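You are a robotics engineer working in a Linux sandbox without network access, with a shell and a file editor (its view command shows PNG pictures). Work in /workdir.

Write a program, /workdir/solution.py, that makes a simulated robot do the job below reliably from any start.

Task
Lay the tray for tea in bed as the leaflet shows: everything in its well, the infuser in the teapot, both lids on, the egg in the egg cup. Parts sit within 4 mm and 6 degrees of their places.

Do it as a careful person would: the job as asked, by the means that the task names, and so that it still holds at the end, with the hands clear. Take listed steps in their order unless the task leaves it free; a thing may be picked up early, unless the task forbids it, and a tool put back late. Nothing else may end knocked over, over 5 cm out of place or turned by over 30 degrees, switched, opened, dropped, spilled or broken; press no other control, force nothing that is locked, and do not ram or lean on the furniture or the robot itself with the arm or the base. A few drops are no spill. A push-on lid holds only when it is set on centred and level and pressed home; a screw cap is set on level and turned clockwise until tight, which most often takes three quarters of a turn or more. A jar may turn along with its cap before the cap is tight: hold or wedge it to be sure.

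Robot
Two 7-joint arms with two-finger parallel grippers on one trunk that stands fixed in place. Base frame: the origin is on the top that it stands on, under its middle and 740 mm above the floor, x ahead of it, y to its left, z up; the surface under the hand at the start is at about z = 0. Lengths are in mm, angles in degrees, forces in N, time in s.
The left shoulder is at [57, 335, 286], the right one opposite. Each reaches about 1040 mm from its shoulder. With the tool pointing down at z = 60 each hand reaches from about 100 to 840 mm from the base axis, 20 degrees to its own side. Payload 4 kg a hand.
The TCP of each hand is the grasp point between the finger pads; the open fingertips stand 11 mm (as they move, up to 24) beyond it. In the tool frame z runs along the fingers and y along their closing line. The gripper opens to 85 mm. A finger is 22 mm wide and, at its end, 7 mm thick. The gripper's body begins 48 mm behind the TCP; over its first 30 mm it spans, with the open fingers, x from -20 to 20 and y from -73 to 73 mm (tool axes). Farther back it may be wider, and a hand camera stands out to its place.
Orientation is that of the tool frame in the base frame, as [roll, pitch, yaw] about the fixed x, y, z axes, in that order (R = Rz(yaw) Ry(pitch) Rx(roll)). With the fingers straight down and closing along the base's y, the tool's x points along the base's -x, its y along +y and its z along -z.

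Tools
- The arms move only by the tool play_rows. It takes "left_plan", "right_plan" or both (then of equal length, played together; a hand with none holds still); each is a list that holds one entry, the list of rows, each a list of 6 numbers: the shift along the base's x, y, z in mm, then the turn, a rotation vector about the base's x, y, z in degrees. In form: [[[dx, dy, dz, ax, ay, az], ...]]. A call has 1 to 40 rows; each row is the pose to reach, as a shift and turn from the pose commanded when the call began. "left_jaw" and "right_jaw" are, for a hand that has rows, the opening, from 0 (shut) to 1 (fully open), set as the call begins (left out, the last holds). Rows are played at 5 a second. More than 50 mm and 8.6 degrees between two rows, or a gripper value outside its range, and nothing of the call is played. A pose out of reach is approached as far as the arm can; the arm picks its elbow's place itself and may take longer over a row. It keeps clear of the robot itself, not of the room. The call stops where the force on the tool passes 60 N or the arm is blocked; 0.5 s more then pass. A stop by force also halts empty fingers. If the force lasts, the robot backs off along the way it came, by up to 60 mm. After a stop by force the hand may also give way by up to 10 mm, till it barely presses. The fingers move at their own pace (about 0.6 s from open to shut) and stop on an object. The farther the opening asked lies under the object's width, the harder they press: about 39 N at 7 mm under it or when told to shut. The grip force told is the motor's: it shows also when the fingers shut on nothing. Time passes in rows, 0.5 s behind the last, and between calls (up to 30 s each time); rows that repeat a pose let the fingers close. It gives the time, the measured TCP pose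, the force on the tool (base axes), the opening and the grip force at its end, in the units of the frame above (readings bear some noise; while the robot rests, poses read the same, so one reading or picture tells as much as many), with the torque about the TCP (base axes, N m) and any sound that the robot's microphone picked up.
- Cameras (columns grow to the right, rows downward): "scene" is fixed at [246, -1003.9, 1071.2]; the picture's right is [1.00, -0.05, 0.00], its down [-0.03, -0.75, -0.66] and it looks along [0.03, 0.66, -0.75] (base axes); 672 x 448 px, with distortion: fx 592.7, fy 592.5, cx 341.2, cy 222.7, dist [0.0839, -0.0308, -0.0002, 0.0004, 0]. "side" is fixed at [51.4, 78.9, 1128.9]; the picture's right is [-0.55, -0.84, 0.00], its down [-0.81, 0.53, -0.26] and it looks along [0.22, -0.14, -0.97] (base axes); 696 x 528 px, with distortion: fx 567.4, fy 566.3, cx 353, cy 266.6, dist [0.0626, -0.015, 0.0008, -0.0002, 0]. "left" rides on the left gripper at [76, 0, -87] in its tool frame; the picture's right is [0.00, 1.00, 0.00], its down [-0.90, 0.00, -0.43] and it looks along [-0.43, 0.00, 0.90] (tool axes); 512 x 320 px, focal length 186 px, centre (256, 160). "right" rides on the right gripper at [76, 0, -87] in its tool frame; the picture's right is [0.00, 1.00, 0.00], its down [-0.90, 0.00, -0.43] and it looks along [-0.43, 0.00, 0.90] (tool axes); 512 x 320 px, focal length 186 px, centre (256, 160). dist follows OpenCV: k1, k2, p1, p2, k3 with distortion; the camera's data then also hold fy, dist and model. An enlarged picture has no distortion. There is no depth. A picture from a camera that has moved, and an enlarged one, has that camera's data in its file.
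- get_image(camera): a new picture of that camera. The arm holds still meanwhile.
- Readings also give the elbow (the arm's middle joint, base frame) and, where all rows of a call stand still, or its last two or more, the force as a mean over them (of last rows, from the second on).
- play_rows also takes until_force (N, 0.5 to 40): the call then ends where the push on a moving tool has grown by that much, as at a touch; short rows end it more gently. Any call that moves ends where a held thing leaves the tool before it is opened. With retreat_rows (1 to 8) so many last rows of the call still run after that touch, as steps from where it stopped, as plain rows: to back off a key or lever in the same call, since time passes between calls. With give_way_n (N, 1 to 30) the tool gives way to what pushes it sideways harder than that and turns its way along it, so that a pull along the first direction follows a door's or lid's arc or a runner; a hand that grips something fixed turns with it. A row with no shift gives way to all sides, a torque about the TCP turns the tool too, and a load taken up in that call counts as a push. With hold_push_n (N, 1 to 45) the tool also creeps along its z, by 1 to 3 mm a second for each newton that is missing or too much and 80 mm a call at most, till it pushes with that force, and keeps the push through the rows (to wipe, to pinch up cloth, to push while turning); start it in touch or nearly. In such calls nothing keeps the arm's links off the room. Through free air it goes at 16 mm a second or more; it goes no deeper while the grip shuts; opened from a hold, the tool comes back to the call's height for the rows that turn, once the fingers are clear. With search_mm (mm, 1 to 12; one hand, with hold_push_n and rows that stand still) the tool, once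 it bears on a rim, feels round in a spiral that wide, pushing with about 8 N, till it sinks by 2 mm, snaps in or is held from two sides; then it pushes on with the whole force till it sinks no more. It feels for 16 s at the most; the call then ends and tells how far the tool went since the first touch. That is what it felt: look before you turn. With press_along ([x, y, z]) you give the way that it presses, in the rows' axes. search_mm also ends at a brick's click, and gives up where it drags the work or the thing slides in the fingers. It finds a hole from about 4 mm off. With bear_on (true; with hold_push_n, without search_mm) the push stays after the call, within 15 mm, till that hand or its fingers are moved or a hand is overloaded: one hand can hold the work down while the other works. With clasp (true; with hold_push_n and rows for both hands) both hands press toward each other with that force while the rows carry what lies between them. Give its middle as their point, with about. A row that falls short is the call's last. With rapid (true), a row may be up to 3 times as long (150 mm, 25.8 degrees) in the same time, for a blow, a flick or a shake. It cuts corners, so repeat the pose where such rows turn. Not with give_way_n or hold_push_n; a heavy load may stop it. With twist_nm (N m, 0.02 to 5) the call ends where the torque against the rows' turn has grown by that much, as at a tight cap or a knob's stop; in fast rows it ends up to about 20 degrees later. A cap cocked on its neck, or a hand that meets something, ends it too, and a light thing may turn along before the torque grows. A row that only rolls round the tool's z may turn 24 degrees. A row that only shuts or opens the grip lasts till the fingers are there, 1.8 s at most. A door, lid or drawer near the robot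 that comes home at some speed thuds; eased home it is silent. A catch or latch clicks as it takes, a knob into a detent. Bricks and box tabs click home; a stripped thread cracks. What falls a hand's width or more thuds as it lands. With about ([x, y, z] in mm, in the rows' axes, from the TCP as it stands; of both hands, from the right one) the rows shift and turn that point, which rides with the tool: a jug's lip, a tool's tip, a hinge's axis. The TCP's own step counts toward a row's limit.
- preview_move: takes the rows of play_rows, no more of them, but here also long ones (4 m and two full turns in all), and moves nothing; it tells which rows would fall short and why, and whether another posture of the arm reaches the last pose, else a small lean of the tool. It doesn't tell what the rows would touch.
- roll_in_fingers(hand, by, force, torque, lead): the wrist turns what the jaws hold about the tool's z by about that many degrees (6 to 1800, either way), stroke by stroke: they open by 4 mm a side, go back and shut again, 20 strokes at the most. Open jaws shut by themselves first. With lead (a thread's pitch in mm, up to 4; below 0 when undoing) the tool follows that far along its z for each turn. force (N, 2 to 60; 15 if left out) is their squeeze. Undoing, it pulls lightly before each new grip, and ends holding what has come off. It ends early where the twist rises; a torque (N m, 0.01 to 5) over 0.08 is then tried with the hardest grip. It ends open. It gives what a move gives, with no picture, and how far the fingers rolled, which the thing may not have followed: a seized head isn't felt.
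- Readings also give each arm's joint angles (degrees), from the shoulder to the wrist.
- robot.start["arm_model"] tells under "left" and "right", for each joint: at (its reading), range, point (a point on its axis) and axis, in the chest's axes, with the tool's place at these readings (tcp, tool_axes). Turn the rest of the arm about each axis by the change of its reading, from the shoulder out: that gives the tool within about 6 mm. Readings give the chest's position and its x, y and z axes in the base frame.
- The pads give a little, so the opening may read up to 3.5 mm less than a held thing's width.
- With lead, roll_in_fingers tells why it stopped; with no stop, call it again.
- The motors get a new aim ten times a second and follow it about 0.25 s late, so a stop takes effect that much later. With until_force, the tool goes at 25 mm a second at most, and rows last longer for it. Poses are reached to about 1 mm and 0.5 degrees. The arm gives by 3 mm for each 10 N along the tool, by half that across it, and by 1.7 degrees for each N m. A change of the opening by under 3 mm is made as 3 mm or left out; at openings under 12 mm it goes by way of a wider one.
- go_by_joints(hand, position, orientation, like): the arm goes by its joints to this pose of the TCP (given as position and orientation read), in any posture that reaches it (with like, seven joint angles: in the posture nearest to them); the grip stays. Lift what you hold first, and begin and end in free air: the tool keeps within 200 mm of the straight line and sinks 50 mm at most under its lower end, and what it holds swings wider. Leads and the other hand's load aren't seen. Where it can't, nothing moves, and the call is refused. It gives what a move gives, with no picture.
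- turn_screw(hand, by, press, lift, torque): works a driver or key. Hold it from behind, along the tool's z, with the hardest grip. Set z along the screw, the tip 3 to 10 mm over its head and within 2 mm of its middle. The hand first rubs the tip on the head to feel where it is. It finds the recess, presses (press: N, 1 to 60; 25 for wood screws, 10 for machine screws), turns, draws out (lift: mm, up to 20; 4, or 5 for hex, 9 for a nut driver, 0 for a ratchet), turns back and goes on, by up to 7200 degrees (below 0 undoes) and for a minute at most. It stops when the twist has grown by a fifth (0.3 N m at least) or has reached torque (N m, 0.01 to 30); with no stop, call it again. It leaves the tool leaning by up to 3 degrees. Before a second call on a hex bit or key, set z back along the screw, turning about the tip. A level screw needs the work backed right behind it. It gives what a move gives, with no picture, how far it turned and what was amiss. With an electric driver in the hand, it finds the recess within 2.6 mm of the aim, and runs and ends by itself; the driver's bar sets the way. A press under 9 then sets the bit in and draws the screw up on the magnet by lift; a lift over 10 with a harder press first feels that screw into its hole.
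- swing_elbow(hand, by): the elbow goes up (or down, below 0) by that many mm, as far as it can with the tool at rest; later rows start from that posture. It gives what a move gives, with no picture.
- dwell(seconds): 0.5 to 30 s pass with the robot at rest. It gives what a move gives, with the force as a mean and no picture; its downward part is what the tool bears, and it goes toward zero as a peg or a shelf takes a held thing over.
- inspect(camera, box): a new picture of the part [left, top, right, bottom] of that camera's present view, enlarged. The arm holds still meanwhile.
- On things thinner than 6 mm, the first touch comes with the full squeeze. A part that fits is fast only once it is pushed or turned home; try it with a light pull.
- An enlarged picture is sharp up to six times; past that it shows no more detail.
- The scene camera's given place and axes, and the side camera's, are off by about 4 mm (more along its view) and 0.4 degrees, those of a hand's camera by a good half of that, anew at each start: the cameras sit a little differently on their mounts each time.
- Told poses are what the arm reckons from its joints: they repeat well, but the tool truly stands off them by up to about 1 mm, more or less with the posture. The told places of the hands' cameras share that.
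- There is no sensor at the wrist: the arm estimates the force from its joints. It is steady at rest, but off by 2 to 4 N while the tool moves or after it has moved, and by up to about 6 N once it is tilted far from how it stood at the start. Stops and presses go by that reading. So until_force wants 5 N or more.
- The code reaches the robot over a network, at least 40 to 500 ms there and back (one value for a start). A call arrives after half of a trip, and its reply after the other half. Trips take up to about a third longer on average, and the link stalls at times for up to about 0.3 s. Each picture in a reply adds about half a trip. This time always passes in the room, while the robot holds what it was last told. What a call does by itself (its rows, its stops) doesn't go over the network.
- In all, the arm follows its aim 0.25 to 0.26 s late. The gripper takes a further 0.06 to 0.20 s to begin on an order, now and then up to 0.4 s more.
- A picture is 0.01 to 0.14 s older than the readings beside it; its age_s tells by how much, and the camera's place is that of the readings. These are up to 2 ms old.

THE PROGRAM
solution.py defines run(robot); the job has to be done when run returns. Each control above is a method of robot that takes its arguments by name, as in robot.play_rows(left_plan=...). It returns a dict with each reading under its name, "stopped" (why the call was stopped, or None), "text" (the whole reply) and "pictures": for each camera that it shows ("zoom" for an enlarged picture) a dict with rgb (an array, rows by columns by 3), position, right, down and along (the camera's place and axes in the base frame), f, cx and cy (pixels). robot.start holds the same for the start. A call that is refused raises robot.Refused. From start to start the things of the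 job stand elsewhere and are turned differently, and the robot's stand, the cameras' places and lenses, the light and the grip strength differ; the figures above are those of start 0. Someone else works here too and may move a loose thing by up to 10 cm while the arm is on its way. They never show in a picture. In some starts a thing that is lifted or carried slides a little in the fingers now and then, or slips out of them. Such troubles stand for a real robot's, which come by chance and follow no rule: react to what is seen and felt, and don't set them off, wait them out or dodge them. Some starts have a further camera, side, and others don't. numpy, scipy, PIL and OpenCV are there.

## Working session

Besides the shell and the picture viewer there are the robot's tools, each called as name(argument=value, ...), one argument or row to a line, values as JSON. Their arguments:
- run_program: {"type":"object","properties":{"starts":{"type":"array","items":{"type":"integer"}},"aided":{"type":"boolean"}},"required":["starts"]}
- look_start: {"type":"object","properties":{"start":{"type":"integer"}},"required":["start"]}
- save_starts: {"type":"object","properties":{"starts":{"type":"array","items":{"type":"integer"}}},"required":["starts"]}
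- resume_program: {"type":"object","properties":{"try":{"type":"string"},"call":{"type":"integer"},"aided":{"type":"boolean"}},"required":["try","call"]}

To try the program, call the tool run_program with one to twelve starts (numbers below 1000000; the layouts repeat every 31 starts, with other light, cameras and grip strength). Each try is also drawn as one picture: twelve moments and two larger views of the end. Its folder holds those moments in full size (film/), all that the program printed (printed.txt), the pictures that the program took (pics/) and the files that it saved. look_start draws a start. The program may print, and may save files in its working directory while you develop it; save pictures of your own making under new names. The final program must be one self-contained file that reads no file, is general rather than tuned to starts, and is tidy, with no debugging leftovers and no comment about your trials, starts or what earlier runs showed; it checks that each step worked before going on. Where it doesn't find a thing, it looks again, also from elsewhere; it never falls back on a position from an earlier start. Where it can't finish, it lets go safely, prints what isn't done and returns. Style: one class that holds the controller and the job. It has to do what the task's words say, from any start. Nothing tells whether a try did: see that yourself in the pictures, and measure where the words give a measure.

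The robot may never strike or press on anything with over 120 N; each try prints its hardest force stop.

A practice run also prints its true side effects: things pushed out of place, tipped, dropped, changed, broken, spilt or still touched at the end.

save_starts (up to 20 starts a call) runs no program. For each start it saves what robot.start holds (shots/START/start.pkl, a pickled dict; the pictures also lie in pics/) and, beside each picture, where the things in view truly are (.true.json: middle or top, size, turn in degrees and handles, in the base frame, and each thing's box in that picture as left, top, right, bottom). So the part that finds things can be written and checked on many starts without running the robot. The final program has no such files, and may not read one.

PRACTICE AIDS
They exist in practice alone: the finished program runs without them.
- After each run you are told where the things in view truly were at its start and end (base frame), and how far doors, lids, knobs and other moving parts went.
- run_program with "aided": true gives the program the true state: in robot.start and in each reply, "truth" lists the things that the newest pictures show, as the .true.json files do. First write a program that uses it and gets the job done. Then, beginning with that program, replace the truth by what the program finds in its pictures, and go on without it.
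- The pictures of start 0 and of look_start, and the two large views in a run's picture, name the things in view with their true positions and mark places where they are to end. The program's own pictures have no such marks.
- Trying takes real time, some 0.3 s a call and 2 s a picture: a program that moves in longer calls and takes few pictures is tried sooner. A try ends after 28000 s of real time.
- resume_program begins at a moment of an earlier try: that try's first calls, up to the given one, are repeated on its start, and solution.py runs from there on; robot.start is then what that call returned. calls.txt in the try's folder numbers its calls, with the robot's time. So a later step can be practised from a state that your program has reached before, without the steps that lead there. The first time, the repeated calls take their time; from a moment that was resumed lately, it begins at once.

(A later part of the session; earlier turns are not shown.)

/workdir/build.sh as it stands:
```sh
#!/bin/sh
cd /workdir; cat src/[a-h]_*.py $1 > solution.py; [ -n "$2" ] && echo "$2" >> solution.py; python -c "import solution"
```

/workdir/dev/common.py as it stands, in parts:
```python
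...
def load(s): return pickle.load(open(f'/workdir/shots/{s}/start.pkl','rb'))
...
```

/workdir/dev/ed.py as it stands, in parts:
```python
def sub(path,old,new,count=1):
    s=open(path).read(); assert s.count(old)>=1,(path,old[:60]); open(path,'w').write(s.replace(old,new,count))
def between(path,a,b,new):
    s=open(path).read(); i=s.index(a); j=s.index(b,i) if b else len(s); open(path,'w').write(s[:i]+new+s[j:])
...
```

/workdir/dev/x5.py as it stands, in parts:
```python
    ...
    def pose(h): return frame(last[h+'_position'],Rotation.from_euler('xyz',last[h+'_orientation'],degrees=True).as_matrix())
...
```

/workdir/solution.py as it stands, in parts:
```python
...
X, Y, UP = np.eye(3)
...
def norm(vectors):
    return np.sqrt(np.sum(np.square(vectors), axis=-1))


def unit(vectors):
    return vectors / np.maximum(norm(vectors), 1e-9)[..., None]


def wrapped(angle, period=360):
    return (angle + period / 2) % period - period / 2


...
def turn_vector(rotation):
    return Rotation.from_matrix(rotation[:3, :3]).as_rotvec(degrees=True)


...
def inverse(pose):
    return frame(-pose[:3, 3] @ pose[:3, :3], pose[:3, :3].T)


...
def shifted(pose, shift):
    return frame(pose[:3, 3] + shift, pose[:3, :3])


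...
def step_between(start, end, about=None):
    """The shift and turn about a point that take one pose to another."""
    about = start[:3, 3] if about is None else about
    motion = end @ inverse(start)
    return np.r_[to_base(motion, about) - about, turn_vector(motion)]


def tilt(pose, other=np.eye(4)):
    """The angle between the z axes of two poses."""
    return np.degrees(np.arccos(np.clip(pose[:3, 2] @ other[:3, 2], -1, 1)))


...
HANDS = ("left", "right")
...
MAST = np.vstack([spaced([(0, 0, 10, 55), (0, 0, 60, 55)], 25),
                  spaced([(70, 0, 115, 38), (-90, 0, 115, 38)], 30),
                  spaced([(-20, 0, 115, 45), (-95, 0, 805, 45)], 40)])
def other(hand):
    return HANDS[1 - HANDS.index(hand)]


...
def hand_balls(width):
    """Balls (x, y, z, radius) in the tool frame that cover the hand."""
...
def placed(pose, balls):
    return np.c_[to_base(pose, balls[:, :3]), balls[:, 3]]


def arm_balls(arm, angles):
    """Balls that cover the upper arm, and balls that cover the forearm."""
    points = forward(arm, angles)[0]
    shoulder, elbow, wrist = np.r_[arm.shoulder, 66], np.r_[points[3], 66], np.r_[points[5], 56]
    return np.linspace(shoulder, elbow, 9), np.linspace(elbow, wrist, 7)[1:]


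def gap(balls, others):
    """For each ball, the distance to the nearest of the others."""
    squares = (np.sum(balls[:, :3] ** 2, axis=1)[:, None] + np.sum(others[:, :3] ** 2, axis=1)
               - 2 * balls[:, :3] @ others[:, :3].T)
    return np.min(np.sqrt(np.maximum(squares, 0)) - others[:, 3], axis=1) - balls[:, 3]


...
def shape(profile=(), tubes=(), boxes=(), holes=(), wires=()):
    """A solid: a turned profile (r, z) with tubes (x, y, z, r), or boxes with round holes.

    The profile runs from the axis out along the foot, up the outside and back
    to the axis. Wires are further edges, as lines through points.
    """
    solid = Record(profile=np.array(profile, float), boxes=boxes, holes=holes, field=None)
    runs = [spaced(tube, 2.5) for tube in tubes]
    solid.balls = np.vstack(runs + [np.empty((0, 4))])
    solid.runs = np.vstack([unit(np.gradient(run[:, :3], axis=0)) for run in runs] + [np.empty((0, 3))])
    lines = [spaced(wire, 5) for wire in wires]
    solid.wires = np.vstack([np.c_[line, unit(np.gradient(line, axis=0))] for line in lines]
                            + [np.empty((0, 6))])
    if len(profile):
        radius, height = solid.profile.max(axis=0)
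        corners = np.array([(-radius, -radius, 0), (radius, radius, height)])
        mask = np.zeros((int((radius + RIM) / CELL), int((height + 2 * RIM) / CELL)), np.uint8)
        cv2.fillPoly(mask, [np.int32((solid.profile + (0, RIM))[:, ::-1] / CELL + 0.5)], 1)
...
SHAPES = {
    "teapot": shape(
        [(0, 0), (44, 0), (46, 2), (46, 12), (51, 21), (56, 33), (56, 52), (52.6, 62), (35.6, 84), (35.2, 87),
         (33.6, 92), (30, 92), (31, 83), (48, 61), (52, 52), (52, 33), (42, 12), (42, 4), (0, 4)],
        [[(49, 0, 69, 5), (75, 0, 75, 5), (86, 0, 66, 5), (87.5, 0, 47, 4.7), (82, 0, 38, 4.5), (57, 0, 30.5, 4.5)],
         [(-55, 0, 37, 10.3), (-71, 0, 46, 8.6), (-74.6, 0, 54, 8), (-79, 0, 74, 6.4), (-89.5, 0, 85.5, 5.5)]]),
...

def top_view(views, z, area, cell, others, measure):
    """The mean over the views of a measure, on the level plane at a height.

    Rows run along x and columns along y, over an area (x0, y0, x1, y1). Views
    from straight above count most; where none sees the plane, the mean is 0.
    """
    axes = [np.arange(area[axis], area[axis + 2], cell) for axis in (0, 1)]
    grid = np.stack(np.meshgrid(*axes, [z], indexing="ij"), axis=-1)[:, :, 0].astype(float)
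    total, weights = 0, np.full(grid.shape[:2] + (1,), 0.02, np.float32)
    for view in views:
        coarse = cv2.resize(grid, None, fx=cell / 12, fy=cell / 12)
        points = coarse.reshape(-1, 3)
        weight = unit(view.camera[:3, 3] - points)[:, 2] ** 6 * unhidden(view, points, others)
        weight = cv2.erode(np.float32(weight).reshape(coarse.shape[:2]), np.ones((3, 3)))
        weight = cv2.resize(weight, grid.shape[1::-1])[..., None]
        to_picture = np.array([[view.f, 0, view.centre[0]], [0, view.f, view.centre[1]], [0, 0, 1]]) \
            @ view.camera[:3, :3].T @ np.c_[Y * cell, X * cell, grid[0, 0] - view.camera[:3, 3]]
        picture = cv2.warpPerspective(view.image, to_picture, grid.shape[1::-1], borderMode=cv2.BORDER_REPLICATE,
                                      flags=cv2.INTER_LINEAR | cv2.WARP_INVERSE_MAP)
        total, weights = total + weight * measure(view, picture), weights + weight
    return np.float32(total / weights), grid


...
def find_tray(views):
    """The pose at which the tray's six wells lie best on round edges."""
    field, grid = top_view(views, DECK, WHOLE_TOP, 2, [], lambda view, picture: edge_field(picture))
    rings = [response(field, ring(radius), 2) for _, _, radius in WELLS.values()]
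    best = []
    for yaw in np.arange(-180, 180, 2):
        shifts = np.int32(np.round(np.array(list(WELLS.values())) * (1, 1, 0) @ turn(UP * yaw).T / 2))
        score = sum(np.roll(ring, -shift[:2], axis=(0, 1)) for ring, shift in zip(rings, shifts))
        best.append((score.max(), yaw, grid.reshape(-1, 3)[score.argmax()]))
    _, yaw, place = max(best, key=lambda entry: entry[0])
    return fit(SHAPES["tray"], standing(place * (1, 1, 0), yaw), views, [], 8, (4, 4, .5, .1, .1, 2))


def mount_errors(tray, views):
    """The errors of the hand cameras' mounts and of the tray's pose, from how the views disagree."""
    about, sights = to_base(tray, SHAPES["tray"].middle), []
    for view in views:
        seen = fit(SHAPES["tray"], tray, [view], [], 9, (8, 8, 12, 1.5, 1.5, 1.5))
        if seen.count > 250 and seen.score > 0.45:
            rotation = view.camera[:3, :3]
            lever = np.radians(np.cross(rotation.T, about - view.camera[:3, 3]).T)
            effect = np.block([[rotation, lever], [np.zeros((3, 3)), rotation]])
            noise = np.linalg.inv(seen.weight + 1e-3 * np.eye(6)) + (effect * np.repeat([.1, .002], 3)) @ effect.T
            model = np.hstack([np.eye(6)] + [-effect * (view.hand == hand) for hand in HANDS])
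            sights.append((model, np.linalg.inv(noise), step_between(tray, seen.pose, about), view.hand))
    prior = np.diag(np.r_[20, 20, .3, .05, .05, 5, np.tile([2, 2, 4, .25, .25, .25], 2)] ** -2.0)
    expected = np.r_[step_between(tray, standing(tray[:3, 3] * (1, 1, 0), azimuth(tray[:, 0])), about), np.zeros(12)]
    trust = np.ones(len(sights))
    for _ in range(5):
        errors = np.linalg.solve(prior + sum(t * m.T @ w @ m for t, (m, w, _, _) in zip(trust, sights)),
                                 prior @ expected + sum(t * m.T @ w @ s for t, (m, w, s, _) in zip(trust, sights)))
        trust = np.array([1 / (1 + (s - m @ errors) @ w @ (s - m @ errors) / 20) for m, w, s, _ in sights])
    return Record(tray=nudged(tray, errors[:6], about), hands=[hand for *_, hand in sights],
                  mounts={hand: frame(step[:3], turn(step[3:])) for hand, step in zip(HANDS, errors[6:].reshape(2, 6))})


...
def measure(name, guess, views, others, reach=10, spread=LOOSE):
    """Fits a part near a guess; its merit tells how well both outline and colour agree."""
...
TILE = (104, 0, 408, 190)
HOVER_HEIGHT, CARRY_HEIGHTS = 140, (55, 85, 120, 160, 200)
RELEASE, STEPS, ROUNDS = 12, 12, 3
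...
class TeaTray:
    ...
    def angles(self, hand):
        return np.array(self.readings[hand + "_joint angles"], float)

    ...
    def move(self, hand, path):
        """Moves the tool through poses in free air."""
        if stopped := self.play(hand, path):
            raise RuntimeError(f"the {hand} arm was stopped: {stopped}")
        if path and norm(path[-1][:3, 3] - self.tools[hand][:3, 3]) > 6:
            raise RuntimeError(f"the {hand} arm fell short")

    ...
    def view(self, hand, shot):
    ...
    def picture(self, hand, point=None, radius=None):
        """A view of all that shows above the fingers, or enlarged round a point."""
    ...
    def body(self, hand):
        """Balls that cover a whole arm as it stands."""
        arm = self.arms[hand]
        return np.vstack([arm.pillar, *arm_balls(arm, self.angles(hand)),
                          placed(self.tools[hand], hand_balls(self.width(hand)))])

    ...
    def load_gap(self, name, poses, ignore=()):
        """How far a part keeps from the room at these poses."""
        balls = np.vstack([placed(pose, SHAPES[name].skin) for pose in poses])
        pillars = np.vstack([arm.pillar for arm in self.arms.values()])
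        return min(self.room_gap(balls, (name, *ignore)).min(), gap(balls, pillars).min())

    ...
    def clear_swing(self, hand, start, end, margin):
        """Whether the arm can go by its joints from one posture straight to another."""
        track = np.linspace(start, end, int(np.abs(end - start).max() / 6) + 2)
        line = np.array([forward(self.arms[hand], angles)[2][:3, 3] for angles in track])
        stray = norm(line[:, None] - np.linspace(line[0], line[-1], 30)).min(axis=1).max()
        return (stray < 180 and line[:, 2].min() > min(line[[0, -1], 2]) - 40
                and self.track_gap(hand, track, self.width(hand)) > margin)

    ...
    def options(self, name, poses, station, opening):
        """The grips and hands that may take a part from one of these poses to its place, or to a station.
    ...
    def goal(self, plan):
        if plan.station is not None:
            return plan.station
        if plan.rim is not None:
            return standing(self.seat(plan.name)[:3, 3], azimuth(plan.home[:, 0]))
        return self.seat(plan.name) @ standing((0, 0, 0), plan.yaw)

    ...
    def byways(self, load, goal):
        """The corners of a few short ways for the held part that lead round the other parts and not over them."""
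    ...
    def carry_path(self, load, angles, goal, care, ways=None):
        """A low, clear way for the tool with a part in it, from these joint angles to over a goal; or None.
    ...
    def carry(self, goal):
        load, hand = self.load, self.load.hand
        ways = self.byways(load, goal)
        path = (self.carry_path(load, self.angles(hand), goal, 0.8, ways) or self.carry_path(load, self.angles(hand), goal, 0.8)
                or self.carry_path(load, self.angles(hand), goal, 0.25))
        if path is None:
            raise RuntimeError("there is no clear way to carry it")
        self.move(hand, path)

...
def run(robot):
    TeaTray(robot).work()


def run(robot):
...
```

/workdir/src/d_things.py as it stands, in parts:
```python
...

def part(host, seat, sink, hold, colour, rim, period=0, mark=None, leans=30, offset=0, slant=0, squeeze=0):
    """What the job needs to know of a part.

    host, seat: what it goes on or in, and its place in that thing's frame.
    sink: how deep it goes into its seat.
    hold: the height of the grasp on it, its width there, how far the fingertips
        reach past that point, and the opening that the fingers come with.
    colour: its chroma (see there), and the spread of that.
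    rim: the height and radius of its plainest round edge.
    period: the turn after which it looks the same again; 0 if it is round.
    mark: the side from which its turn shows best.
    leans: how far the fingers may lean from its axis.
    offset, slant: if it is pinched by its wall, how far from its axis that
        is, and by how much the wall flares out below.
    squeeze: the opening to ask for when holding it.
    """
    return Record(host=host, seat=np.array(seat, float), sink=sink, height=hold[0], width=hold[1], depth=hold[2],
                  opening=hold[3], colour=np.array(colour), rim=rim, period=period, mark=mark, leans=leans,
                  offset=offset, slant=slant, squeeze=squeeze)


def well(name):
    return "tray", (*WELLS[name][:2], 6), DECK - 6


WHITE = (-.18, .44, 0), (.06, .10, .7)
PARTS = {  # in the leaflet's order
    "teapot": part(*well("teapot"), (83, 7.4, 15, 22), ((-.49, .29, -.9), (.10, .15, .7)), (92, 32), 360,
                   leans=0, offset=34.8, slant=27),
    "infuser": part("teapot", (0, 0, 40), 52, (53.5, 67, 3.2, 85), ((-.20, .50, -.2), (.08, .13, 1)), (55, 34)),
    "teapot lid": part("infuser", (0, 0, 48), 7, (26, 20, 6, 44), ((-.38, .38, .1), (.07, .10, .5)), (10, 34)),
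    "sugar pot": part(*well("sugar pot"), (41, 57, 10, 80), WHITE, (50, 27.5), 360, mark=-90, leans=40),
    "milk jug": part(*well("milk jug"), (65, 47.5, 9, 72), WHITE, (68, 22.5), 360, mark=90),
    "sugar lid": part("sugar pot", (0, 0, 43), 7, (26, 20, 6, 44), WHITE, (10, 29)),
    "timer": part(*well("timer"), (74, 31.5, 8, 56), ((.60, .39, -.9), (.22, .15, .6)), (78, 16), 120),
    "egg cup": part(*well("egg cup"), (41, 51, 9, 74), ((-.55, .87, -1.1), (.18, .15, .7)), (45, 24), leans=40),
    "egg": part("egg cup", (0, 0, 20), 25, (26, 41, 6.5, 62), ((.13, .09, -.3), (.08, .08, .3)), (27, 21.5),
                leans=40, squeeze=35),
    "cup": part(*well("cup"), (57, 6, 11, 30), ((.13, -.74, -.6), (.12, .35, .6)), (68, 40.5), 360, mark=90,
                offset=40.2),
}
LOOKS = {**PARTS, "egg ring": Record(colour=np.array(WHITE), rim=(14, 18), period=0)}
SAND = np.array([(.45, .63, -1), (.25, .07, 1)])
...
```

```bash
cd /workdir && awk 'length>120 {print FILENAME":"FNR": "$0}' src/*.py; grep -n "\.hands\|edges\.points\|\.points\b" src/*.py | grep -v "arm\.points"; python - <<'E'
import ast,re,glob,collections
src=''.join(open(f).read() for f in sorted(glob.glob('/workdir/src/[a-h]_*.py')))
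t=ast.parse(src); names=collections.Counter(re.findall(r'[A-Za-z_]\w*',src))
top=set()
for n in ast.walk(t):
    if isinstance(n,ast.FunctionDef) and names[n.name]<2: print('unused def',n.name)
    if isinstance(n,ast.keyword) and n.arg and names[n.arg]<2: print('unused kw',n.arg)
for n in t.body:
    if isinstance(n,ast.FunctionDef): top.add(n.name)
    if isinstance(n,ast.Assign):
        for x in ast.walk(n.targets[0]):
            if isinstance(x,ast.Name):
                top.add(x.id)
                if names[x.id]<2: print('unused const',x.id)
for f in ast.walk(t):
    if isinstance(f,ast.FunctionDef):
        st={x.id for x in ast.walk(f) if isinstance(x,ast.Name) and isinstance(x.ctx,ast.Store)}|{a.arg for a in f.args.args}
        ld={x.id for x in ast.walk(f) if isinstance(x,ast.Name) and isinstance(x.ctx,ast.Load)}
        if st-ld-{'_','self'}: print('unused local',f.name,st-ld-{'_','self'})
        if st&top: print('shadow',f.name,st&top)
E
```

```text
src/d_things.py:23:         [(0, 0), (25, 0), (26, 1), (26, 34), (22, 55.5), (24, 67), (22.7, 68), (21.3, 67), (19.5, 55), (23, 34), (23, 4),
src/d_things.py:25:         [[(0, 22, 56, 3.2), (0, 39, 56.5, 3.2), (0, 44, 51.5, 3.2), (0, 44, 32, 3.2), (0, 40, 26, 3.2), (0, 26, 21, 3.2)],
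src/d_things.py:32:     "egg": shape([(21.2 * np.sin(a) * (1 + .1 * np.cos(a)), 28.5 - 28.5 * np.cos(a)) for a in np.linspace(0, np.pi, 19)]),
src/h_class.py:207:             for route, enter in sorted(product(routes, entries), key=lambda pair: pair[0][0][0][2, 3] + pair[1][0][2, 3]):
src/h_class.py:210:             onward = [next((route + [stop] for route in routes if self.clear_swing(hand, route[-1][1], stop[1], margin)),
src/h_class.py:284:             for hand, twist, lean in product(HANDS, (0, -40, 40, -80, 80, -130, 130, 180), (0, -15, -30, -45, 20, 40, 60)):
src/h_class.py:291:                 effort += (norm(point - self.arms[hand].shoulder) / 50) ** 2 + 0.3 * abs(angles[6]) + 0.2 * abs(column - 256)
src/h_class.py:294:             robot = np.vstack([self.arms[hand].pillar, *arm_balls(self.arms[hand], angles), self.resting[other(hand)], MAST])
src/h_class.py:501:                 apart = min(gap(np.vstack([links, placed(tool, hand_balls(85)[-13:])]), self.resting[other(hand)]).min(),
src/h_class.py:549:                      and abs(wrapped(each.yaw - plan.yaw)) < 40 and norm(turn_vector(each.grip @ inverse(plan.grip))) < 25]
src/h_class.py:717:         path = (self.carry_path(load, self.angles(hand), goal, 0.8, ways) or self.carry_path(load, self.angles(hand), goal, 0.8)
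src/h_class.py:727:         views = [self.picture(hand), self.picture(hand, (held + seat) / 2, SHAPES[name].size + 8 + norm(held - seat) / 4)]
src/h_class.py:758:             if self.things[name][2, 3] - self.goal(load)[2, 3] < min(spec.sink - 4.2, 14) and tilt(self.things[name]) < 4:
src/h_class.py:775:         elif tilt(load.home) < 3 and load.home[2, 3] < 12 and self.load_gap(load.name, [shifted(load.home, UP * 20)]) > 12:
unused def __init__
unused kw default
unused kw fx
unused kw fy
unused kw flags
unused kw borderType
unused kw interpolation
unused kw dtype
unused kw endpoint
shadow tilt {'other'}
shadow straight {'part'}
shadow shape {'run', 'part'}
shadow outline {'part'}
shadow edges_near {'part'}
shadow gather {'part'}
shadow fit {'part'}
shadow top_view {'measure'}
shadow find_tray {'ring'}
```

```bash
cd /workdir && python - <<'E'
exec(open('/workdir/dev/ed.py').read())
sub(D,'''        [(0, 0), (25, 0), (26, 1), (26, 34), (22, 55.5), (24, 67), (22.7, 68), (21.3, 67), (19.5, 55), (23, 34), (23, 4),
         (0, 4)],
        [[(0, 22, 56, 3.2), (0, 39, 56.5, 3.2), (0, 44, 51.5, 3.2), (0, 44, 32, 3.2), (0, 40, 26, 3.2), (0, 26, 21, 3.2)],
''','''        [(0, 0), (25, 0), (26, 1), (26, 34), (22, 55.5), (24, 67), (22.7, 68), (21.3, 67), (19.5, 55), (23, 34),
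         (23, 4), (0, 4)],
        [[(0, y, z, 3.2) for y, z in ((22, 56), (39, 56.5), (44, 51.5), (44, 32), (40, 26), (26, 21))],
''')
sub(D,'''28.5 - 28.5 * np.cos(a)) for a in np.linspace(0, np.pi, 19)]),''','''28.5 - 28.5 * np.cos(a))
                  for a in np.linspace(0, np.pi, 19)]),''')
sub(D,'def part(host','def tea_part(host')
s=open(D).read(); import re
s=s.replace('": part(','": tea_part('); open(D,'w').write(s)
between(D,'PARTS = {','LOOKS =','''PARTS = {  # in the leaflet's order
    "teapot": tea_part(*well("teapot"), (83, 7.4, 15, 22), ((-.49, .29, -.9), (.10, .15, .7)), (92, 32), 360,
                       leans=0, offset=34.8, slant=27),
    "infuser": tea_part("teapot", (0, 0, 40), 52, (53.5, 67, 3.2, 85), ((-.20, .50, -.2), (.08, .13, 1)), (55, 34)),
    "teapot lid": tea_part("infuser", (0, 0, 48), 7, (26, 20, 6, 44), ((-.38, .38, .1), (.07, .10, .5)), (10, 34)),
    "sugar pot": tea_part(*well("sugar pot"), (41, 57, 10, 80), WHITE, (50, 27.5), 360, mark=-90, leans=40),
    "milk jug": tea_part(*well("milk jug"), (65, 47.5, 9, 72), WHITE, (68, 22.5), 360, mark=90),
    "sugar lid": tea_part("sugar pot", (0, 0, 43), 7, (26, 20, 6, 44), WHITE, (10, 29)),
    "timer": tea_part(*well("timer"), (74, 31.5, 8, 56), ((.60, .39, -.9), (.22, .15, .6)), (78, 16), 120),
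    "egg cup": tea_part(*well("egg cup"), (41, 51, 9, 74), ((-.55, .87, -1.1), (.18, .15, .7)), (45, 24), leans=40),
    "egg": tea_part("egg cup", (0, 0, 20), 25, (26, 41, 6.5, 62), ((.13, .09, -.3), (.08, .08, .3)), (27, 21.5),
                    leans=40, squeeze=35),
    "cup": tea_part(*well("cup"), (57, 6, 11, 30), ((.13, -.74, -.6), (.12, .35, .6)), (68, 40.5), 360, mark=90,
                    offset=40.2),
}
''')
E
sed -n '/^PARTS = {/,/^SAND/p' src/d_things.py | tail -5; cat dev/ed.py; grep -n "hands\b\|points=" src/e_vision.py src/f_finding.py; grep -rn "\.points\|\.hands" dev/*.py | head
```

```text
    "cup": tea_part(*well("cup"), (57, 6, 11, 30), ((.13, -.74, -.6), (.12, .35, .6)), (68, 40.5), 360, mark=90,
                    offset=40.2),
}
LOOKS = {**PARTS, "egg ring": Record(colour=np.array(WHITE), rim=(14, 18), period=0)}
SAND = np.array([(.45, .63, -1), (.25, .07, 1)])
def sub(path,old,new,count=1):
    s=open(path).read(); assert s.count(old)>=1,(path,old[:60]); open(path,'w').write(s.replace(old,new,count))
def between(path,a,b,new):
    s=open(path).read(); i=s.index(a); j=s.index(b,i) if b else len(s); open(path,'w').write(s[:i]+new+s[j:])
A,B,C,D,E,F,H=['/workdir/src/'+n+'.py' for n in 'a_geometry b_arm c_shapes d_things e_vision f_finding h_class'.split()]
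src/e_vision.py:69:                  pitch=np.full(len(points), pitch), points=points)
src/f_finding.py:99:    return Record(tray=nudged(tray, errors[:6], about), hands=[hand for *_, hand in sights],
dev/ba_shapes.py:55:            Q=to_own(pose,e.points); A=e.motion[:,:3]@pose[:3,:3]; o=unit(Q*(1,1,0)); j,t,d=near_poly(np.c_[norm(Q[:,:2]),Q[:,2]],P); on=d<.02; G=np.c_[(A*o).sum(1),A[:,2]]
dev/ba_tray.py:24:            P=to_own(r.pose,e.points); a=e.motion[:,:3]@r.pose[:3,:3]; wi=np.argmin(np.abs(norm(P[:,None,:2]-W[:,:2])-W[:,2]),1); N=np.arange(len(P))
dev/t_find.py:13:    print(run[-8:],'tray %.2f'%tr.score,step_between(true_pose(T,'tray'),m.tray)[[0,1,5]],len(m.hands),[ (step_between(np.eye(4),m.mounts[h])-cal[run][0][h])[:3] for h in HANDS],'table',table,'leaf %.2f'%leaf.score,step_between(true_pose(T,'leaflet'),leaf.pose)[[0,1,5]])
```

```bash
cd /workdir && python - <<'E'
exec(open('/workdir/dev/ed.py').read())
import re
sub(E,', points=points)',')')
sub(F,', hands=[hand for *_, hand in sights],',',')
sub(F,'step_between(tray, seen.pose, about), view.hand))','step_between(tray, seen.pose, about)))')
s=open(F).read(); s=s.replace('(m, w, _, _)','(m, w, _)').replace('(m, w, s, _)','(m, w, s)').replace('for m, w, s, _ in','for m, w, s in'); open(F,'w').write(s)
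sub(F,'def top_view(views, z, area, cell, others, measure):\n    """The mean over the views of a measure,','def top_view(views, z, area, cell, others, feature):\n    """The mean over the views of a feature,')
sub(F,'weight * measure(view, picture)','weight * feature(view, picture)')
sub(F,'np.roll(ring, -shift[:2], axis=(0, 1)) for ring, shift in','np.roll(each, -shift[:2], axis=(0, 1)) for each, shift in')
sub(A,'''def tilt(pose, other=np.eye(4)):
    """The angle between the z axes of two poses."""
    return np.degrees(np.arccos(np.clip(pose[:3, 2] @ other[:3, 2], -1, 1)))''','''def tilt(pose):
    """The angle between a pose's z axis and the vertical."""
    return np.degrees(np.arccos(np.clip(pose[2, 2], -1, 1)))''')
sub(C,'np.vstack([unit(np.gradient(run[:, :3], axis=0)) for run in runs] + [np.empty((0, 3))])','np.vstack([unit(np.gradient(each[:, :3], axis=0)) for each in runs] + [np.empty((0, 3))])')
sub(H,'''            for route, enter in sorted(product(routes, entries), key=lambda pair: pair[0][0][0][2, 3] + pair[1][0][2, 3]):
                if self.clear_swing(hand, route[-1][1], enter[1], margin):
                    return route + [enter]
            onward = [next((route + [stop] for route in routes if self.clear_swing(hand, route[-1][1], stop[1], margin)),
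                           None) for stop in stops]
''','''            whole = [route + [enter] for route, enter in product(routes, entries)]
            for route in sorted(whole, key=lambda each: each[0][0][2, 3] + each[-1][0][2, 3]):
                if self.clear_swing(hand, route[-2][1], route[-1][1], margin):
                    return route
            onward = [next((route + [stop] for route in routes
                            if self.clear_swing(hand, route[-1][1], stop[1], margin)), None) for stop in stops]
''')
sub(H,'product(HANDS, (0, -40, 40, -80, 80, -130, 130, 180), (0, -15, -30, -45, 20, 40, 60)):','product(HANDS, CAMERA_TWISTS, CAMERA_LEANS):')
sub(H,'HOVER_HEIGHT, CARRY_HEIGHTS','CAMERA_TWISTS, CAMERA_LEANS = (0, -40, 40, -80, 80, -130, 130, 180), (0, -15, -30, -45, 20, 40, 60)\nHOVER_HEIGHT, CARRY_HEIGHTS')
sub(H,''' ** 2 + 0.3 * abs(angles[6]) + 0.2 * abs(column - 256)
                options.append((effort + 0.5 * abs(lean), hand''',''' ** 2 + 0.3 * abs(angles[6])
                options.append((effort + 0.2 * abs(column - 256) + 0.5 * abs(lean), hand''')
sub(H,'''            robot = np.vstack([self.arms[hand].pillar, *arm_balls(self.arms[hand], angles), self.resting[other(hand)], MAST])
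''','''            arm = self.arms[hand]
            robot = np.vstack([arm.pillar, *arm_balls(arm, angles), self.resting[other(hand)], MAST])
''')
sub(H,'''                apart = min(gap(np.vstack([links, placed(tool, hand_balls(85)[-13:])]), self.resting[other(hand)]).min(),
''','''                bulk = np.vstack([links, placed(tool, hand_balls(85)[-13:])])
                apart = min(gap(bulk, self.resting[other(hand)]).min(),
''')
sub(H,'''                     and abs(wrapped(each.yaw - plan.yaw)) < 40 and norm(turn_vector(each.grip @ inverse(plan.grip))) < 25]
''','''                     and abs(wrapped(each.yaw - plan.yaw)) < 40
                     and norm(turn_vector(each.grip @ inverse(plan.grip))) < 25]
''')
sub(H,'''        load, hand = self.load, self.load.hand
        ways = self.byways(load, goal)
        path = (self.carry_path(load, self.angles(hand), goal, 0.8, ways) or self.carry_path(load, self.angles(hand), goal, 0.8)
                or self.carry_path(load, self.angles(hand), goal, 0.25))
''','''        load, angles = self.load, self.angles(self.load.hand)
        path = (self.carry_path(load, angles, goal, 0.8, self.byways(load, goal))
                or self.carry_path(load, angles, goal, 0.8) or self.carry_path(load, angles, goal, 0.25))
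''')
sub(H,'''            raise RuntimeError("there is no clear way to carry it")
        self.move(hand, path)''','''            raise RuntimeError("there is no clear way to carry it")
        self.move(load.hand, path)''')
sub(H,'''        views = [self.picture(hand), self.picture(hand, (held + seat) / 2, SHAPES[name].size + 8 + norm(held - seat) / 4)]
''','''        radius = SHAPES[name].size + 8 + norm(held - seat) / 4
        views = [self.picture(hand), self.picture(hand, (held + seat) / 2, radius)]
''')
sub(H,'''            if self.things[name][2, 3] - self.goal(load)[2, 3] < min(spec.sink - 4.2, 14) and tilt(self.things[name]) < 4:
''','''            proud = self.things[name][2, 3] - self.goal(load)[2, 3]
            if proud < min(spec.sink - 4.2, 14) and tilt(self.things[name]) < 4:
''')
sub(H,'''        elif tilt(load.home) < 3 and load.home[2, 3] < 12 and self.load_gap(load.name, [shifted(load.home, UP * 20)]) > 12:
''','''        elif (tilt(load.home) < 3 and load.home[2, 3] < 12
              and self.load_gap(load.name, [shifted(load.home, UP * 20)]) > 12):
''')
E
grep -n "tilt([^()]*,[^()]*)" src/*.py; awk 'length>120 {print FILENAME":"FNR": "$0}' src/*.py; ./build.sh && python - <<'E'
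import solution as s, numpy as np
print(s.SHAPES['milk jug'].balls.shape, s.SHAPES['milk jug'].size)
E
ONLY=egg E='[90]' timeout 300 python dev/t_plan.py 4 | tail -5; wc solution.py; cp solution.py dev/final_v1.py
```

```text
(31, 4) 50.131301484205025
4 90 l/105W 18s STATION [344. 240.] az -159 r/55(12,6)W | t 57 cpu 21
 1911 12339 99745 solution.py
```

run_program(
  starts=[1001,1002,1003,1004,1005,1006,1007,1008,1009,1010],
  aided=false,
)

```text
start 1001: the program ran to its end; ended at 460 s after 292 calls; force stops 0; side effects: none; picture: runs/030_start1001/film.png
truly, at the start (base frame, mm): bamboo bed tray middle [313.0, -15.0, 18.0], turned -90.0 degrees; small green teapot middle [394.0, -289.0, 54.0], turned 8.0 degrees; yellow cup middle [399.0, 321.0, 42.0], turned -179.0 degrees; white milk jug middle [626.0, -383.0, 34.0], turned -98.0 degrees; white sugar pot middle [379.0, -500.0, 25.0], turned 64.0 degrees; blue egg cup middle [306.0, 407.0, 31.0], turned -12.0 degrees; red sand timer middle [297.0, 314.0, 47.0], turned -179.0 degrees; steel infuser middle [127.0, -105.0, 28.0], turned 27.0 degrees; green teapot lid middle [211.0, -428.0, 24.0], turned 142.0 degrees; white sugar lid middle [442.0, 425.0, 21.0], turned 90.0 degrees; boiled egg middle [158.0, 401.0, 27.0], turned -102.0 degrees; tea tray leaflet middle [598.0, 13.0, 133.0], turned -97.0 degrees; white egg board middle [327.0, 310.0, 10.0], turned -89.0 degrees; white china board middle [350.0, -330.0, 4.0], turned 8.0 degrees
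truly, at the end (base frame, mm): bamboo bed tray middle [313.0, -15.0, 18.0], turned -90.0 degrees; small green teapot middle [359.0, 46.0, 52.0], turned -90.0 degrees; yellow cup middle [275.0, -103.0, 40.0], turned -90.0 degrees; white milk jug middle [388.0, -83.0, 40.0], turned -90.0 degrees; white sugar pot middle [375.0, -151.0, 31.0], turned -91.0 degrees; blue egg cup middle [247.0, 15.0, 29.0], turned -72.0 degrees; red sand timer middle [248.0, 99.0, 45.0], turned 150.0 degrees; steel infuser middle [358.0, 46.0, 74.0], turned 72.0 degrees; green teapot lid middle [358.0, 46.0, 110.0], turned -129.0 degrees; white sugar lid middle [375.0, -151.0, 65.0], turned -15.0 degrees; boiled egg middle [247.0, 14.0, 53.0], turned 175.0 degrees; white egg board middle [327.0, 310.0, 10.0], turned -89.0 degrees; white china board middle [350.0, -330.0, 4.0], turned 8.0 degrees
lay(egg cup): it stands otherwise than planned
The tray is laid.

start 1002: the program ran to its end; ended at 508 s after 281 calls; force stops 0; side effects: none; picture: runs/030_start1002/film.png
truly, at the start (base frame, mm): bamboo bed tray middle [313.0, 35.0, 18.0], turned -90.0 degrees; small green teapot middle [389.0, -227.0, 54.0], turned 12.0 degrees; yellow cup middle [417.0, 385.0, 42.0], turned -58.0 degrees; white milk jug middle [605.0, -328.0, 34.0], turned -159.0 degrees; white sugar pot middle [388.0, -353.0, 33.0], turned 172.0 degrees; blue egg cup middle [434.0, 274.0, 31.0], turned -9.0 degrees; red sand timer middle [296.0, 296.0, 47.0], turned -80.0 degrees; steel infuser middle [164.0, -220.0, 33.0], turned 70.0 degrees; green teapot lid middle [184.0, -447.0, 16.0], turned 92.0 degrees; white sugar lid middle [196.0, 326.0, 24.0], turned -56.0 degrees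; boiled egg middle [307.0, 419.0, 35.0], turned 4.0 degrees; tea tray leaflet middle [606.0, 10.0, 133.0], turned -88.0 degrees; white china board middle [347.0, -270.0, 4.0], turned 12.0 degrees; white egg board middle [318.0, 340.0, 10.0], turned -90.0 degrees; succulent middle [670.0, 565.0, 53.0], turned -160.0 degrees
truly, at the end (base frame, mm): bamboo bed tray middle [313.0, 35.0, 18.0], turned -90.0 degrees; small green teapot middle [360.0, 98.0, 52.0], turned -90.0 degrees; yellow cup middle [275.0, -53.0, 40.0], turned -90.0 degrees; white milk jug middle [388.0, -33.0, 40.0], turned -90.0 degrees; white sugar pot middle [375.0, -100.0, 31.0], turned -90.0 degrees; blue egg cup middle [248.0, 65.0, 29.0], turned -51.0 degrees; red sand timer middle [248.0, 149.0, 45.0], turned -90.0 degrees; steel infuser middle [362.0, 98.0, 74.0], turned 147.0 degrees; green teapot lid middle [361.0, 98.0, 110.0], turned -178.0 degrees; white sugar lid middle [375.0, -100.0, 65.0], turned -158.0 degrees; boiled egg middle [248.0, 65.0, 53.0], turned -76.0 degrees; white egg board middle [318.0, 340.0, 10.0], turned -90.0 degrees
The tray is laid.

start 1003: the program ran to its end; ended at 619 s after 353 calls; force stops 0; side effects: none; picture: runs/030_start1003/film.png
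truly, at the start (base frame, mm): bamboo bed tray middle [313.0, -65.0, 18.0], turned -90.0 degrees; small green teapot middle [389.0, -326.0, 54.0], turned 12.0 degrees; yellow cup middle [390.0, 250.0, 42.0], turned 180.0 degrees; white milk jug middle [604.0, -369.0, 34.0], turned -64.0 degrees; white sugar pot middle [187.0, -315.0, 33.0], turned -118.0 degrees; blue egg cup middle [199.0, 221.0, 31.0], turned -157.0 degrees; red sand timer middle [302.0, 252.0, 47.0], turned 62.0 degrees; steel infuser middle [127.0, -156.0, 28.0], turned 7.0 degrees; green teapot lid middle [412.0, -497.0, 16.0], turned -89.0 degrees; white sugar lid middle [257.0, 407.0, 16.0], turned 176.0 degrees; boiled egg middle [407.0, 399.0, 19.0], turned 147.0 degrees; tea tray leaflet middle [602.0, -90.0, 133.0], turned -89.0 degrees; white egg board middle [318.0, 240.0, 10.0], turned -90.0 degrees; white china board middle [347.0, -370.0, 4.0], turned 12.0 degrees
truly, at the end (base frame, mm): bamboo bed tray middle [313.0, -65.0, 18.0], turned -90.0 degrees; small green teapot middle [360.0, -3.0, 52.0], turned -90.0 degrees; yellow cup middle [275.0, -153.0, 40.0], turned -90.0 degrees; white milk jug middle [388.0, -133.0, 40.0], turned -90.0 degrees; white sugar pot middle [375.0, -201.0, 31.0], turned -94.0 degrees; blue egg cup middle [248.0, -34.0, 29.0], turned 159.0 degrees; red sand timer middle [248.0, 51.0, 45.0], turned 31.0 degrees; steel infuser middle [360.0, 0.0, 74.0], turned 37.0 degrees; green teapot lid middle [359.0, -1.0, 110.0], turned -15.0 degrees; white sugar lid middle [375.0, -201.0, 65.0], turned 98.0 degrees; boiled egg middle [247.0, -36.0, 53.0], turned -91.0 degrees; white egg board middle [318.0, 240.0, 10.0], turned -90.0 degrees; white china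 board middle [347.0, -370.0, 4.0], turned 12.0 degrees
The tray is laid.

start 1004: the program ran to its end; ended at 542 s after 299 calls; force stops 0; side effects: none; picture: runs/030_start1004/film.png
truly, at the start (base frame, mm): bamboo bed tray middle [313.0, -115.0, 18.0], turned -90.0 degrees; small green teapot middle [399.0, -401.0, 54.0], turned 14.0 degrees; yellow cup middle [390.0, 200.0, 42.0], turned 180.0 degrees; white milk jug middle [598.0, -511.0, 34.0], turned 0.0 degrees; white sugar pot middle [395.0, -563.0, 29.0], turned 40.0 degrees; blue egg cup middle [296.0, 284.0, 31.0], turned -175.0 degrees; red sand timer middle [288.0, 195.0, 47.0], turned 180.0 degrees; steel infuser middle [140.0, -239.0, 28.0], turned 91.0 degrees; green teapot lid middle [237.0, -561.0, 24.0], turned 99.0 degrees; white sugar lid middle [71.0, 214.0, 16.0], turned 8.0 degrees; boiled egg middle [393.0, 310.0, 27.0], turned -68.0 degrees; tea tray leaflet middle [601.0, -107.0, 133.0], turned -92.0 degrees; white china board middle [358.0, -446.0, 4.0], turned 14.0 degrees; enamel mug middle [595.0, -802.0, 145.0], turned 180.0 degrees; white egg board middle [318.0, 190.0, 10.0], turned -90.0 degrees
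truly, at the end (base frame, mm): bamboo bed tray middle [313.0, -115.0, 18.0], turned -90.0 degrees; small green teapot middle [360.0, -53.0, 52.0], turned -90.0 degrees; yellow cup middle [274.0, -203.0, 40.0], turned -91.0 degrees; white milk jug middle [387.0, -182.0, 40.0], turned -90.0 degrees; white sugar pot middle [376.0, -251.0, 31.0], turned -91.0 degrees; blue egg cup middle [246.0, -85.0, 29.0], turned 155.0 degrees; red sand timer middle [248.0, 0.0, 45.0], turned 151.0 degrees; steel infuser middle [361.0, -53.0, 74.0], turned 107.0 degrees; green teapot lid middle [360.0, -53.0, 110.0], turned -170.0 degrees; white sugar lid middle [375.0, -250.0, 65.0], turned -51.0 degrees; boiled egg middle [247.0, -86.0, 53.0], turned -121.0 degrees; white china board middle [358.0, -446.0, 4.0], turned 14.0 degrees; white egg board middle [318.0, 190.0, 10.0], turned -90.0 degrees
The tray is laid.

start 1005: the program ran to its end; ended at 509 s after 311 calls; force stops 0; side effects: none; picture: runs/030_start1005/film.png
truly, at the start (base frame, mm): bamboo bed tray middle [313.0, -115.0, 18.0], turned -90.0 degrees; small green teapot middle [389.0, -391.0, 54.0], turned 8.0 degrees; yellow cup middle [390.0, 200.0, 42.0], turned 180.0 degrees; white milk jug middle [515.0, -529.0, 34.0], turned -5.0 degrees; white sugar pot middle [156.0, -407.0, 29.0], turned -169.0 degrees; blue egg cup middle [318.0, 130.0, 31.0], turned 180.0 degrees; red sand timer middle [296.0, 225.0, 47.0], turned 178.0 degrees; steel infuser middle [137.0, -603.0, 28.0], turned -96.0 degrees; green teapot lid middle [243.0, -496.0, 24.0], turned -172.0 degrees; white sugar lid middle [98.0, 160.0, 16.0], turned -67.0 degrees; boiled egg middle [351.0, 347.0, 19.0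], turned 6.0 degrees; tea tray leaflet middle [585.0, -74.0, 133.0], turned -87.0 degrees; white egg board middle [318.0, 190.0, 10.0], turned -90.0 degrees; white china board middle [345.0, -432.0, 4.0], turned 8.0 degrees
truly, at the end (base frame, mm): bamboo bed tray middle [313.0, -115.0, 18.0], turned -90.0 degrees; small green teapot middle [360.0, -52.0, 52.0], turned -90.0 degrees; yellow cup middle [276.0, -204.0, 40.0], turned -90.0 degrees; white milk jug middle [388.0, -182.0, 40.0], turned -90.0 degrees; white sugar pot middle [375.0, -251.0, 31.0], turned -91.0 degrees; blue egg cup middle [248.0, -86.0, 29.0], turned 165.0 degrees; red sand timer middle [248.0, 0.0, 45.0], turned 149.0 degrees; steel infuser middle [358.0, -52.0, 74.0], turned 23.0 degrees; green teapot lid middle [359.0, -53.0, 110.0], turned -82.0 degrees; white sugar lid middle [375.0, -251.0, 65.0], turned -142.0 degrees; boiled egg middle [248.0, -88.0, 53.0], turned 20.0 degrees; white china board middle [345.0, -432.0, 4.0], turned 8.0 degrees; white egg board middle [318.0, 190.0, 10.0], turned -90.0 degrees
The tray is laid.

start 1006: the program ran to its end; ended at 436 s after 281 calls; force stops 0; side effects: none; picture: runs/030_start1006/film.png
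truly, at the start (base frame, mm): bamboo bed tray middle [335.0, -13.0, 18.0], turned -89.0 degrees; small green teapot middle [391.0, -280.0, 54.0], turned 13.0 degrees; yellow cup middle [390.0, 300.0, 42.0], turned 180.0 degrees; white milk jug middle [611.0, -305.0, 34.0], turned 16.0 degrees; white sugar pot middle [349.0, -386.0, 33.0], turned 13.0 degrees; blue egg cup middle [318.0, 230.0, 31.0], turned 180.0 degrees; red sand timer middle [288.0, 295.0, 47.0], turned 180.0 degrees; steel infuser middle [312.0, -507.0, 28.0], turned 166.0 degrees; green teapot lid middle [230.0, -370.0, 24.0], turned -106.0 degrees; white sugar lid middle [183.0, 464.0, 16.0], turned 139.0 degrees; boiled egg middle [233.0, 350.0, 37.0], turned -180.0 degrees; white egg board middle [318.0, 290.0, 10.0], turned -90.0 degrees; tea tray leaflet middle [607.0, -20.0, 133.0], turned -92.0 degrees; white china board middle [350.0, -324.0, 4.0], turned 13.0 degrees
truly, at the end (base frame, mm): bamboo bed tray middle [335.0, -13.0, 18.0], turned -89.0 degrees; small green teapot middle [380.0, 51.0, 52.0], turned -89.0 degrees; yellow cup middle [299.0, -101.0, 40.0], turned -89.0 degrees; white milk jug middle [410.0, -79.0, 40.0], turned -89.0 degrees; white sugar pot middle [399.0, -147.0, 31.0], turned -89.0 degrees; blue egg cup middle [269.0, 17.0, 29.0], turned 151.0 degrees; red sand timer middle [268.0, 101.0, 45.0], turned 151.0 degrees; steel infuser middle [382.0, 48.0, 74.0], turned -119.0 degrees; green teapot lid middle [381.0, 49.0, 110.0], turned -15.0 degrees; white sugar lid middle [399.0, -147.0, 65.0], turned 65.0 degrees; boiled egg middle [269.0, 15.0, 53.0], turned 76.0 degrees; white egg board middle [318.0, 290.0, 10.0], turned -90.0 degrees; white china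 board middle [350.0, -324.0, 4.0], turned 13.0 degrees
The tray is laid.

start 1007: the program ran to its end; ended at 427 s after 279 calls; force stops 0; side effects: none; picture: runs/030_start1007/film.png
truly, at the start (base frame, mm): bamboo bed tray middle [313.0, -15.0, 18.0], turned -90.0 degrees; small green teapot middle [389.0, -277.0, 54.0], turned 12.0 degrees; yellow cup middle [383.0, 299.0, 42.0], turned -15.0 degrees; white milk jug middle [517.0, -433.0, 34.0], turned 53.0 degrees; white sugar pot middle [598.0, -293.0, 25.0], turned -49.0 degrees; blue egg cup middle [549.0, 284.0, 23.0], turned -125.0 degrees; red sand timer middle [279.0, 267.0, 47.0], turned -1.0 degrees; steel infuser middle [164.0, -285.0, 32.0], turned -47.0 degrees; green teapot lid middle [333.0, -414.0, 24.0], turned -66.0 degrees; white sugar lid middle [217.0, 272.0, 24.0], turned 96.0 degrees; boiled egg middle [241.0, 409.0, 27.0], turned -13.0 degrees; tea tray leaflet middle [606.0, 17.0, 133.0], turned -91.0 degrees; white egg board middle [318.0, 290.0, 10.0], turned -90.0 degrees; white china board middle [347.0, -320.0, 4.0], turned 12.0 degrees
truly, at the end (base frame, mm): bamboo bed tray middle [313.0, -15.0, 18.0], turned -90.0 degrees; small green teapot middle [359.0, 47.0, 52.0], turned -90.0 degrees; yellow cup middle [276.0, -103.0, 40.0], turned -90.0 degrees; white milk jug middle [387.0, -84.0, 40.0], turned -90.0 degrees; white sugar pot middle [375.0, -150.0, 31.0], turned -89.0 degrees; blue egg cup middle [248.0, 14.0, 29.0], turned -179.0 degrees; red sand timer middle [247.0, 99.0, 45.0], turned -90.0 degrees; steel infuser middle [358.0, 48.0, 74.0], turned -16.0 degrees; green teapot lid middle [359.0, 47.0, 110.0], turned 9.0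 degrees; white sugar lid middle [375.0, -151.0, 65.0], turned 67.0 degrees; boiled egg middle [247.0, 13.0, 53.0], turned -134.0 degrees; white egg board middle [318.0, 290.0, 10.0], turned -90.0 degrees; white china board middle [347.0, -320.0, 4.0], turned 12.0 degrees
The tray is laid.

start 1008: the program ran to its end; ended at 507 s after 290 calls; force stops 0; side effects: none; picture: runs/030_start1008/film.png
truly, at the start (base frame, mm): bamboo bed tray middle [313.0, -15.0, 18.0], turned -90.0 degrees; small green teapot middle [389.0, -277.0, 54.0], turned 12.0 degrees; yellow cup middle [412.0, 303.0, 42.0], turned 178.0 degrees; white milk jug middle [248.0, -427.0, 42.0], turned 125.0 degrees; white sugar pot middle [389.0, -474.0, 25.0], turned -107.0 degrees; blue egg cup middle [337.0, 235.0, 31.0], turned 178.0 degrees; red sand timer middle [298.0, 327.0, 47.0], turned 153.0 degrees; steel infuser middle [226.0, -290.0, 36.0], turned -168.0 degrees; green teapot lid middle [127.0, -230.0, 16.0], turned 169.0 degrees; white sugar lid middle [205.0, 284.0, 21.0], turned 67.0 degrees; boiled egg middle [386.0, 439.0, 21.0], turned 178.0 degrees; white egg board middle [340.0, 295.0, 10.0], turned -92.0 degrees; tea tray leaflet middle [598.0, 25.0, 133.0], turned -93.0 degrees; succulent middle [670.0, 515.0, 53.0], turned -160.0 degrees; white china board middle [347.0, -320.0, 4.0], turned 12.0 degrees
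truly, at the end (base frame, mm): bamboo bed tray middle [313.0, -15.0, 18.0], turned -90.0 degrees; small green teapot middle [359.0, 48.0, 52.0], turned -90.0 degrees; yellow cup middle [275.0, -102.0, 40.0], turned -90.0 degrees; white milk jug middle [388.0, -83.0, 40.0], turned -90.0 degrees; white sugar pot middle [376.0, -150.0, 31.0], turned -89.0 degrees; blue egg cup middle [247.0, 16.0, 29.0], turned 133.0 degrees; red sand timer middle [247.0, 99.0, 45.0], turned 151.0 degrees; steel infuser middle [359.0, 48.0, 74.0], turned -140.0 degrees; green teapot lid middle [360.0, 47.0, 110.0], turned -146.0 degrees; white sugar lid middle [375.0, -150.0, 65.0], turned 50.0 degrees; boiled egg middle [248.0, 14.0, 53.0], turned -155.0 degrees; white egg board middle [340.0, 295.0, 10.0], turned -92.0 degrees; white china board middle [347.0, -320.0, 4.0], turned 12.0 degrees
The tray is laid.

start 1009: the program ran to its end; ended at 606 s after 362 calls; force stops 0; side effects: none; picture: runs/030_start1009/film.png
truly, at the start (base frame, mm): bamboo bed tray middle [313.0, 35.0, 18.0], turned -90.0 degrees; small green teapot middle [389.0, -245.0, 54.0], turned 12.0 degrees; yellow cup middle [390.0, 350.0, 42.0], turned 180.0 degrees; white milk jug middle [463.0, -443.0, 34.0], turned 105.0 degrees; white sugar pot middle [347.0, -417.0, 29.0], turned 41.0 degrees; blue egg cup middle [99.0, 459.0, 23.0], turned 92.0 degrees; red sand timer middle [308.0, 385.0, 47.0], turned 38.0 degrees; steel infuser middle [141.0, -228.0, 28.0], turned -61.0 degrees; green teapot lid middle [269.0, -403.0, 24.0], turned 99.0 degrees; white sugar lid middle [238.0, 285.0, 24.0], turned 180.0 degrees; boiled egg middle [363.0, 475.0, 27.0], turned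 134.0 degrees; tea tray leaflet middle [593.0, 83.0, 133.0], turned -94.0 degrees; white egg board middle [318.0, 340.0, 10.0], turned -90.0 degrees; white china board middle [348.0, -289.0, 4.0], turned 12.0 degrees
truly, at the end (base frame, mm): bamboo bed tray middle [313.0, 35.0, 18.0], turned -90.0 degrees; small green teapot middle [359.0, 97.0, 52.0], turned -90.0 degrees; yellow cup middle [276.0, -52.0, 40.0], turned -90.0 degrees; white milk jug middle [388.0, -33.0, 40.0], turned -90.0 degrees; white sugar pot middle [375.0, -100.0, 31.0], turned -90.0 degrees; blue egg cup middle [248.0, 66.0, 29.0], turned -13.0 degrees; red sand timer middle [248.0, 149.0, 45.0], turned 29.0 degrees; steel infuser middle [360.0, 95.0, 74.0], turned -15.0 degrees; green teapot lid middle [360.0, 96.0, 110.0], turned 175.0 degrees; white sugar lid middle [375.0, -100.0, 65.0], turned 135.0 degrees; boiled egg middle [248.0, 65.0, 53.0], turned 40.0 degrees; white egg board middle [318.0, 340.0, 10.0], turned -90.0 degrees; white china board middle [348.0, -289.0, 4.0], turned 12.0 degrees
lay(milk jug): the right arm was stopped: stopped in row 4 (right hand): the held thing left the tool; the commanded pose is now the measured one
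lay(milk jug): the right arm was stopped: stopped in row 4 (right hand): the held thing left the tool; the commanded pose is now the measured one
The tray is laid.

start 1010: the program ran to its end; ended at 662 s after 325 calls; force stops 0; side effects: none; picture: runs/030_start1010/film.png
truly, at the start (base frame, mm): bamboo bed tray middle [313.0, -15.0, 18.0], turned -90.0 degrees; small green teapot middle [389.0, -277.0, 54.0], turned 12.0 degrees; yellow cup middle [390.0, 300.0, 42.0], turned 180.0 degrees; white milk jug middle [482.0, -502.0, 34.0], turned 124.0 degrees; white sugar pot middle [260.0, -491.0, 25.0], turned 41.0 degrees; blue egg cup middle [318.0, 230.0, 31.0], turned 180.0 degrees; red sand timer middle [288.0, 317.0, 47.0], turned 89.0 degrees; steel infuser middle [127.0, -171.0, 28.0], turned -142.0 degrees; green teapot lid middle [189.0, -294.0, 24.0], turned 166.0 degrees; white sugar lid middle [338.0, 407.0, 20.0], turned 92.0 degrees; boiled egg middle [204.0, 406.0, 27.0], turned 8.0 degrees; tea tray leaflet middle [582.0, 27.0, 133.0], turned -96.0 degrees; white china board middle [347.0, -320.0, 4.0], turned 12.0 degrees; white egg board middle [318.0, 290.0, 10.0], turned -90.0 degrees; succulent middle [670.0, 515.0, 53.0], turned -160.0 degrees
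truly, at the end (base frame, mm): bamboo bed tray middle [313.0, -15.0, 18.0], turned -90.0 degrees; small green teapot middle [359.0, 47.0, 52.0], turned -90.0 degrees; yellow cup middle [275.0, -103.0, 40.0], turned -90.0 degrees; white milk jug middle [387.0, -83.0, 40.0], turned -90.0 degrees; white sugar pot middle [375.0, -150.0, 31.0], turned -90.0 degrees; blue egg cup middle [246.0, 15.0, 29.0], turned 134.0 degrees; red sand timer middle [247.0, 99.0, 45.0], turned 30.0 degrees; steel infuser middle [360.0, 46.0, 73.0], turned -112.0 degrees; green teapot lid middle [360.0, 46.0, 110.0], turned -168.0 degrees; white sugar lid middle [375.0, -150.0, 65.0], turned -13.0 degrees; boiled egg middle [247.0, 14.0, 53.0], turned -45.0 degrees; white egg board middle [318.0, 290.0, 10.0], turned -90.0 degrees; white china board middle [347.0, -320.0, 4.0], turned 12.0 degrees
lay(milk jug): the milk jug isn't where it was
lay(timer): it stands otherwise than planned
The tray is laid.
```

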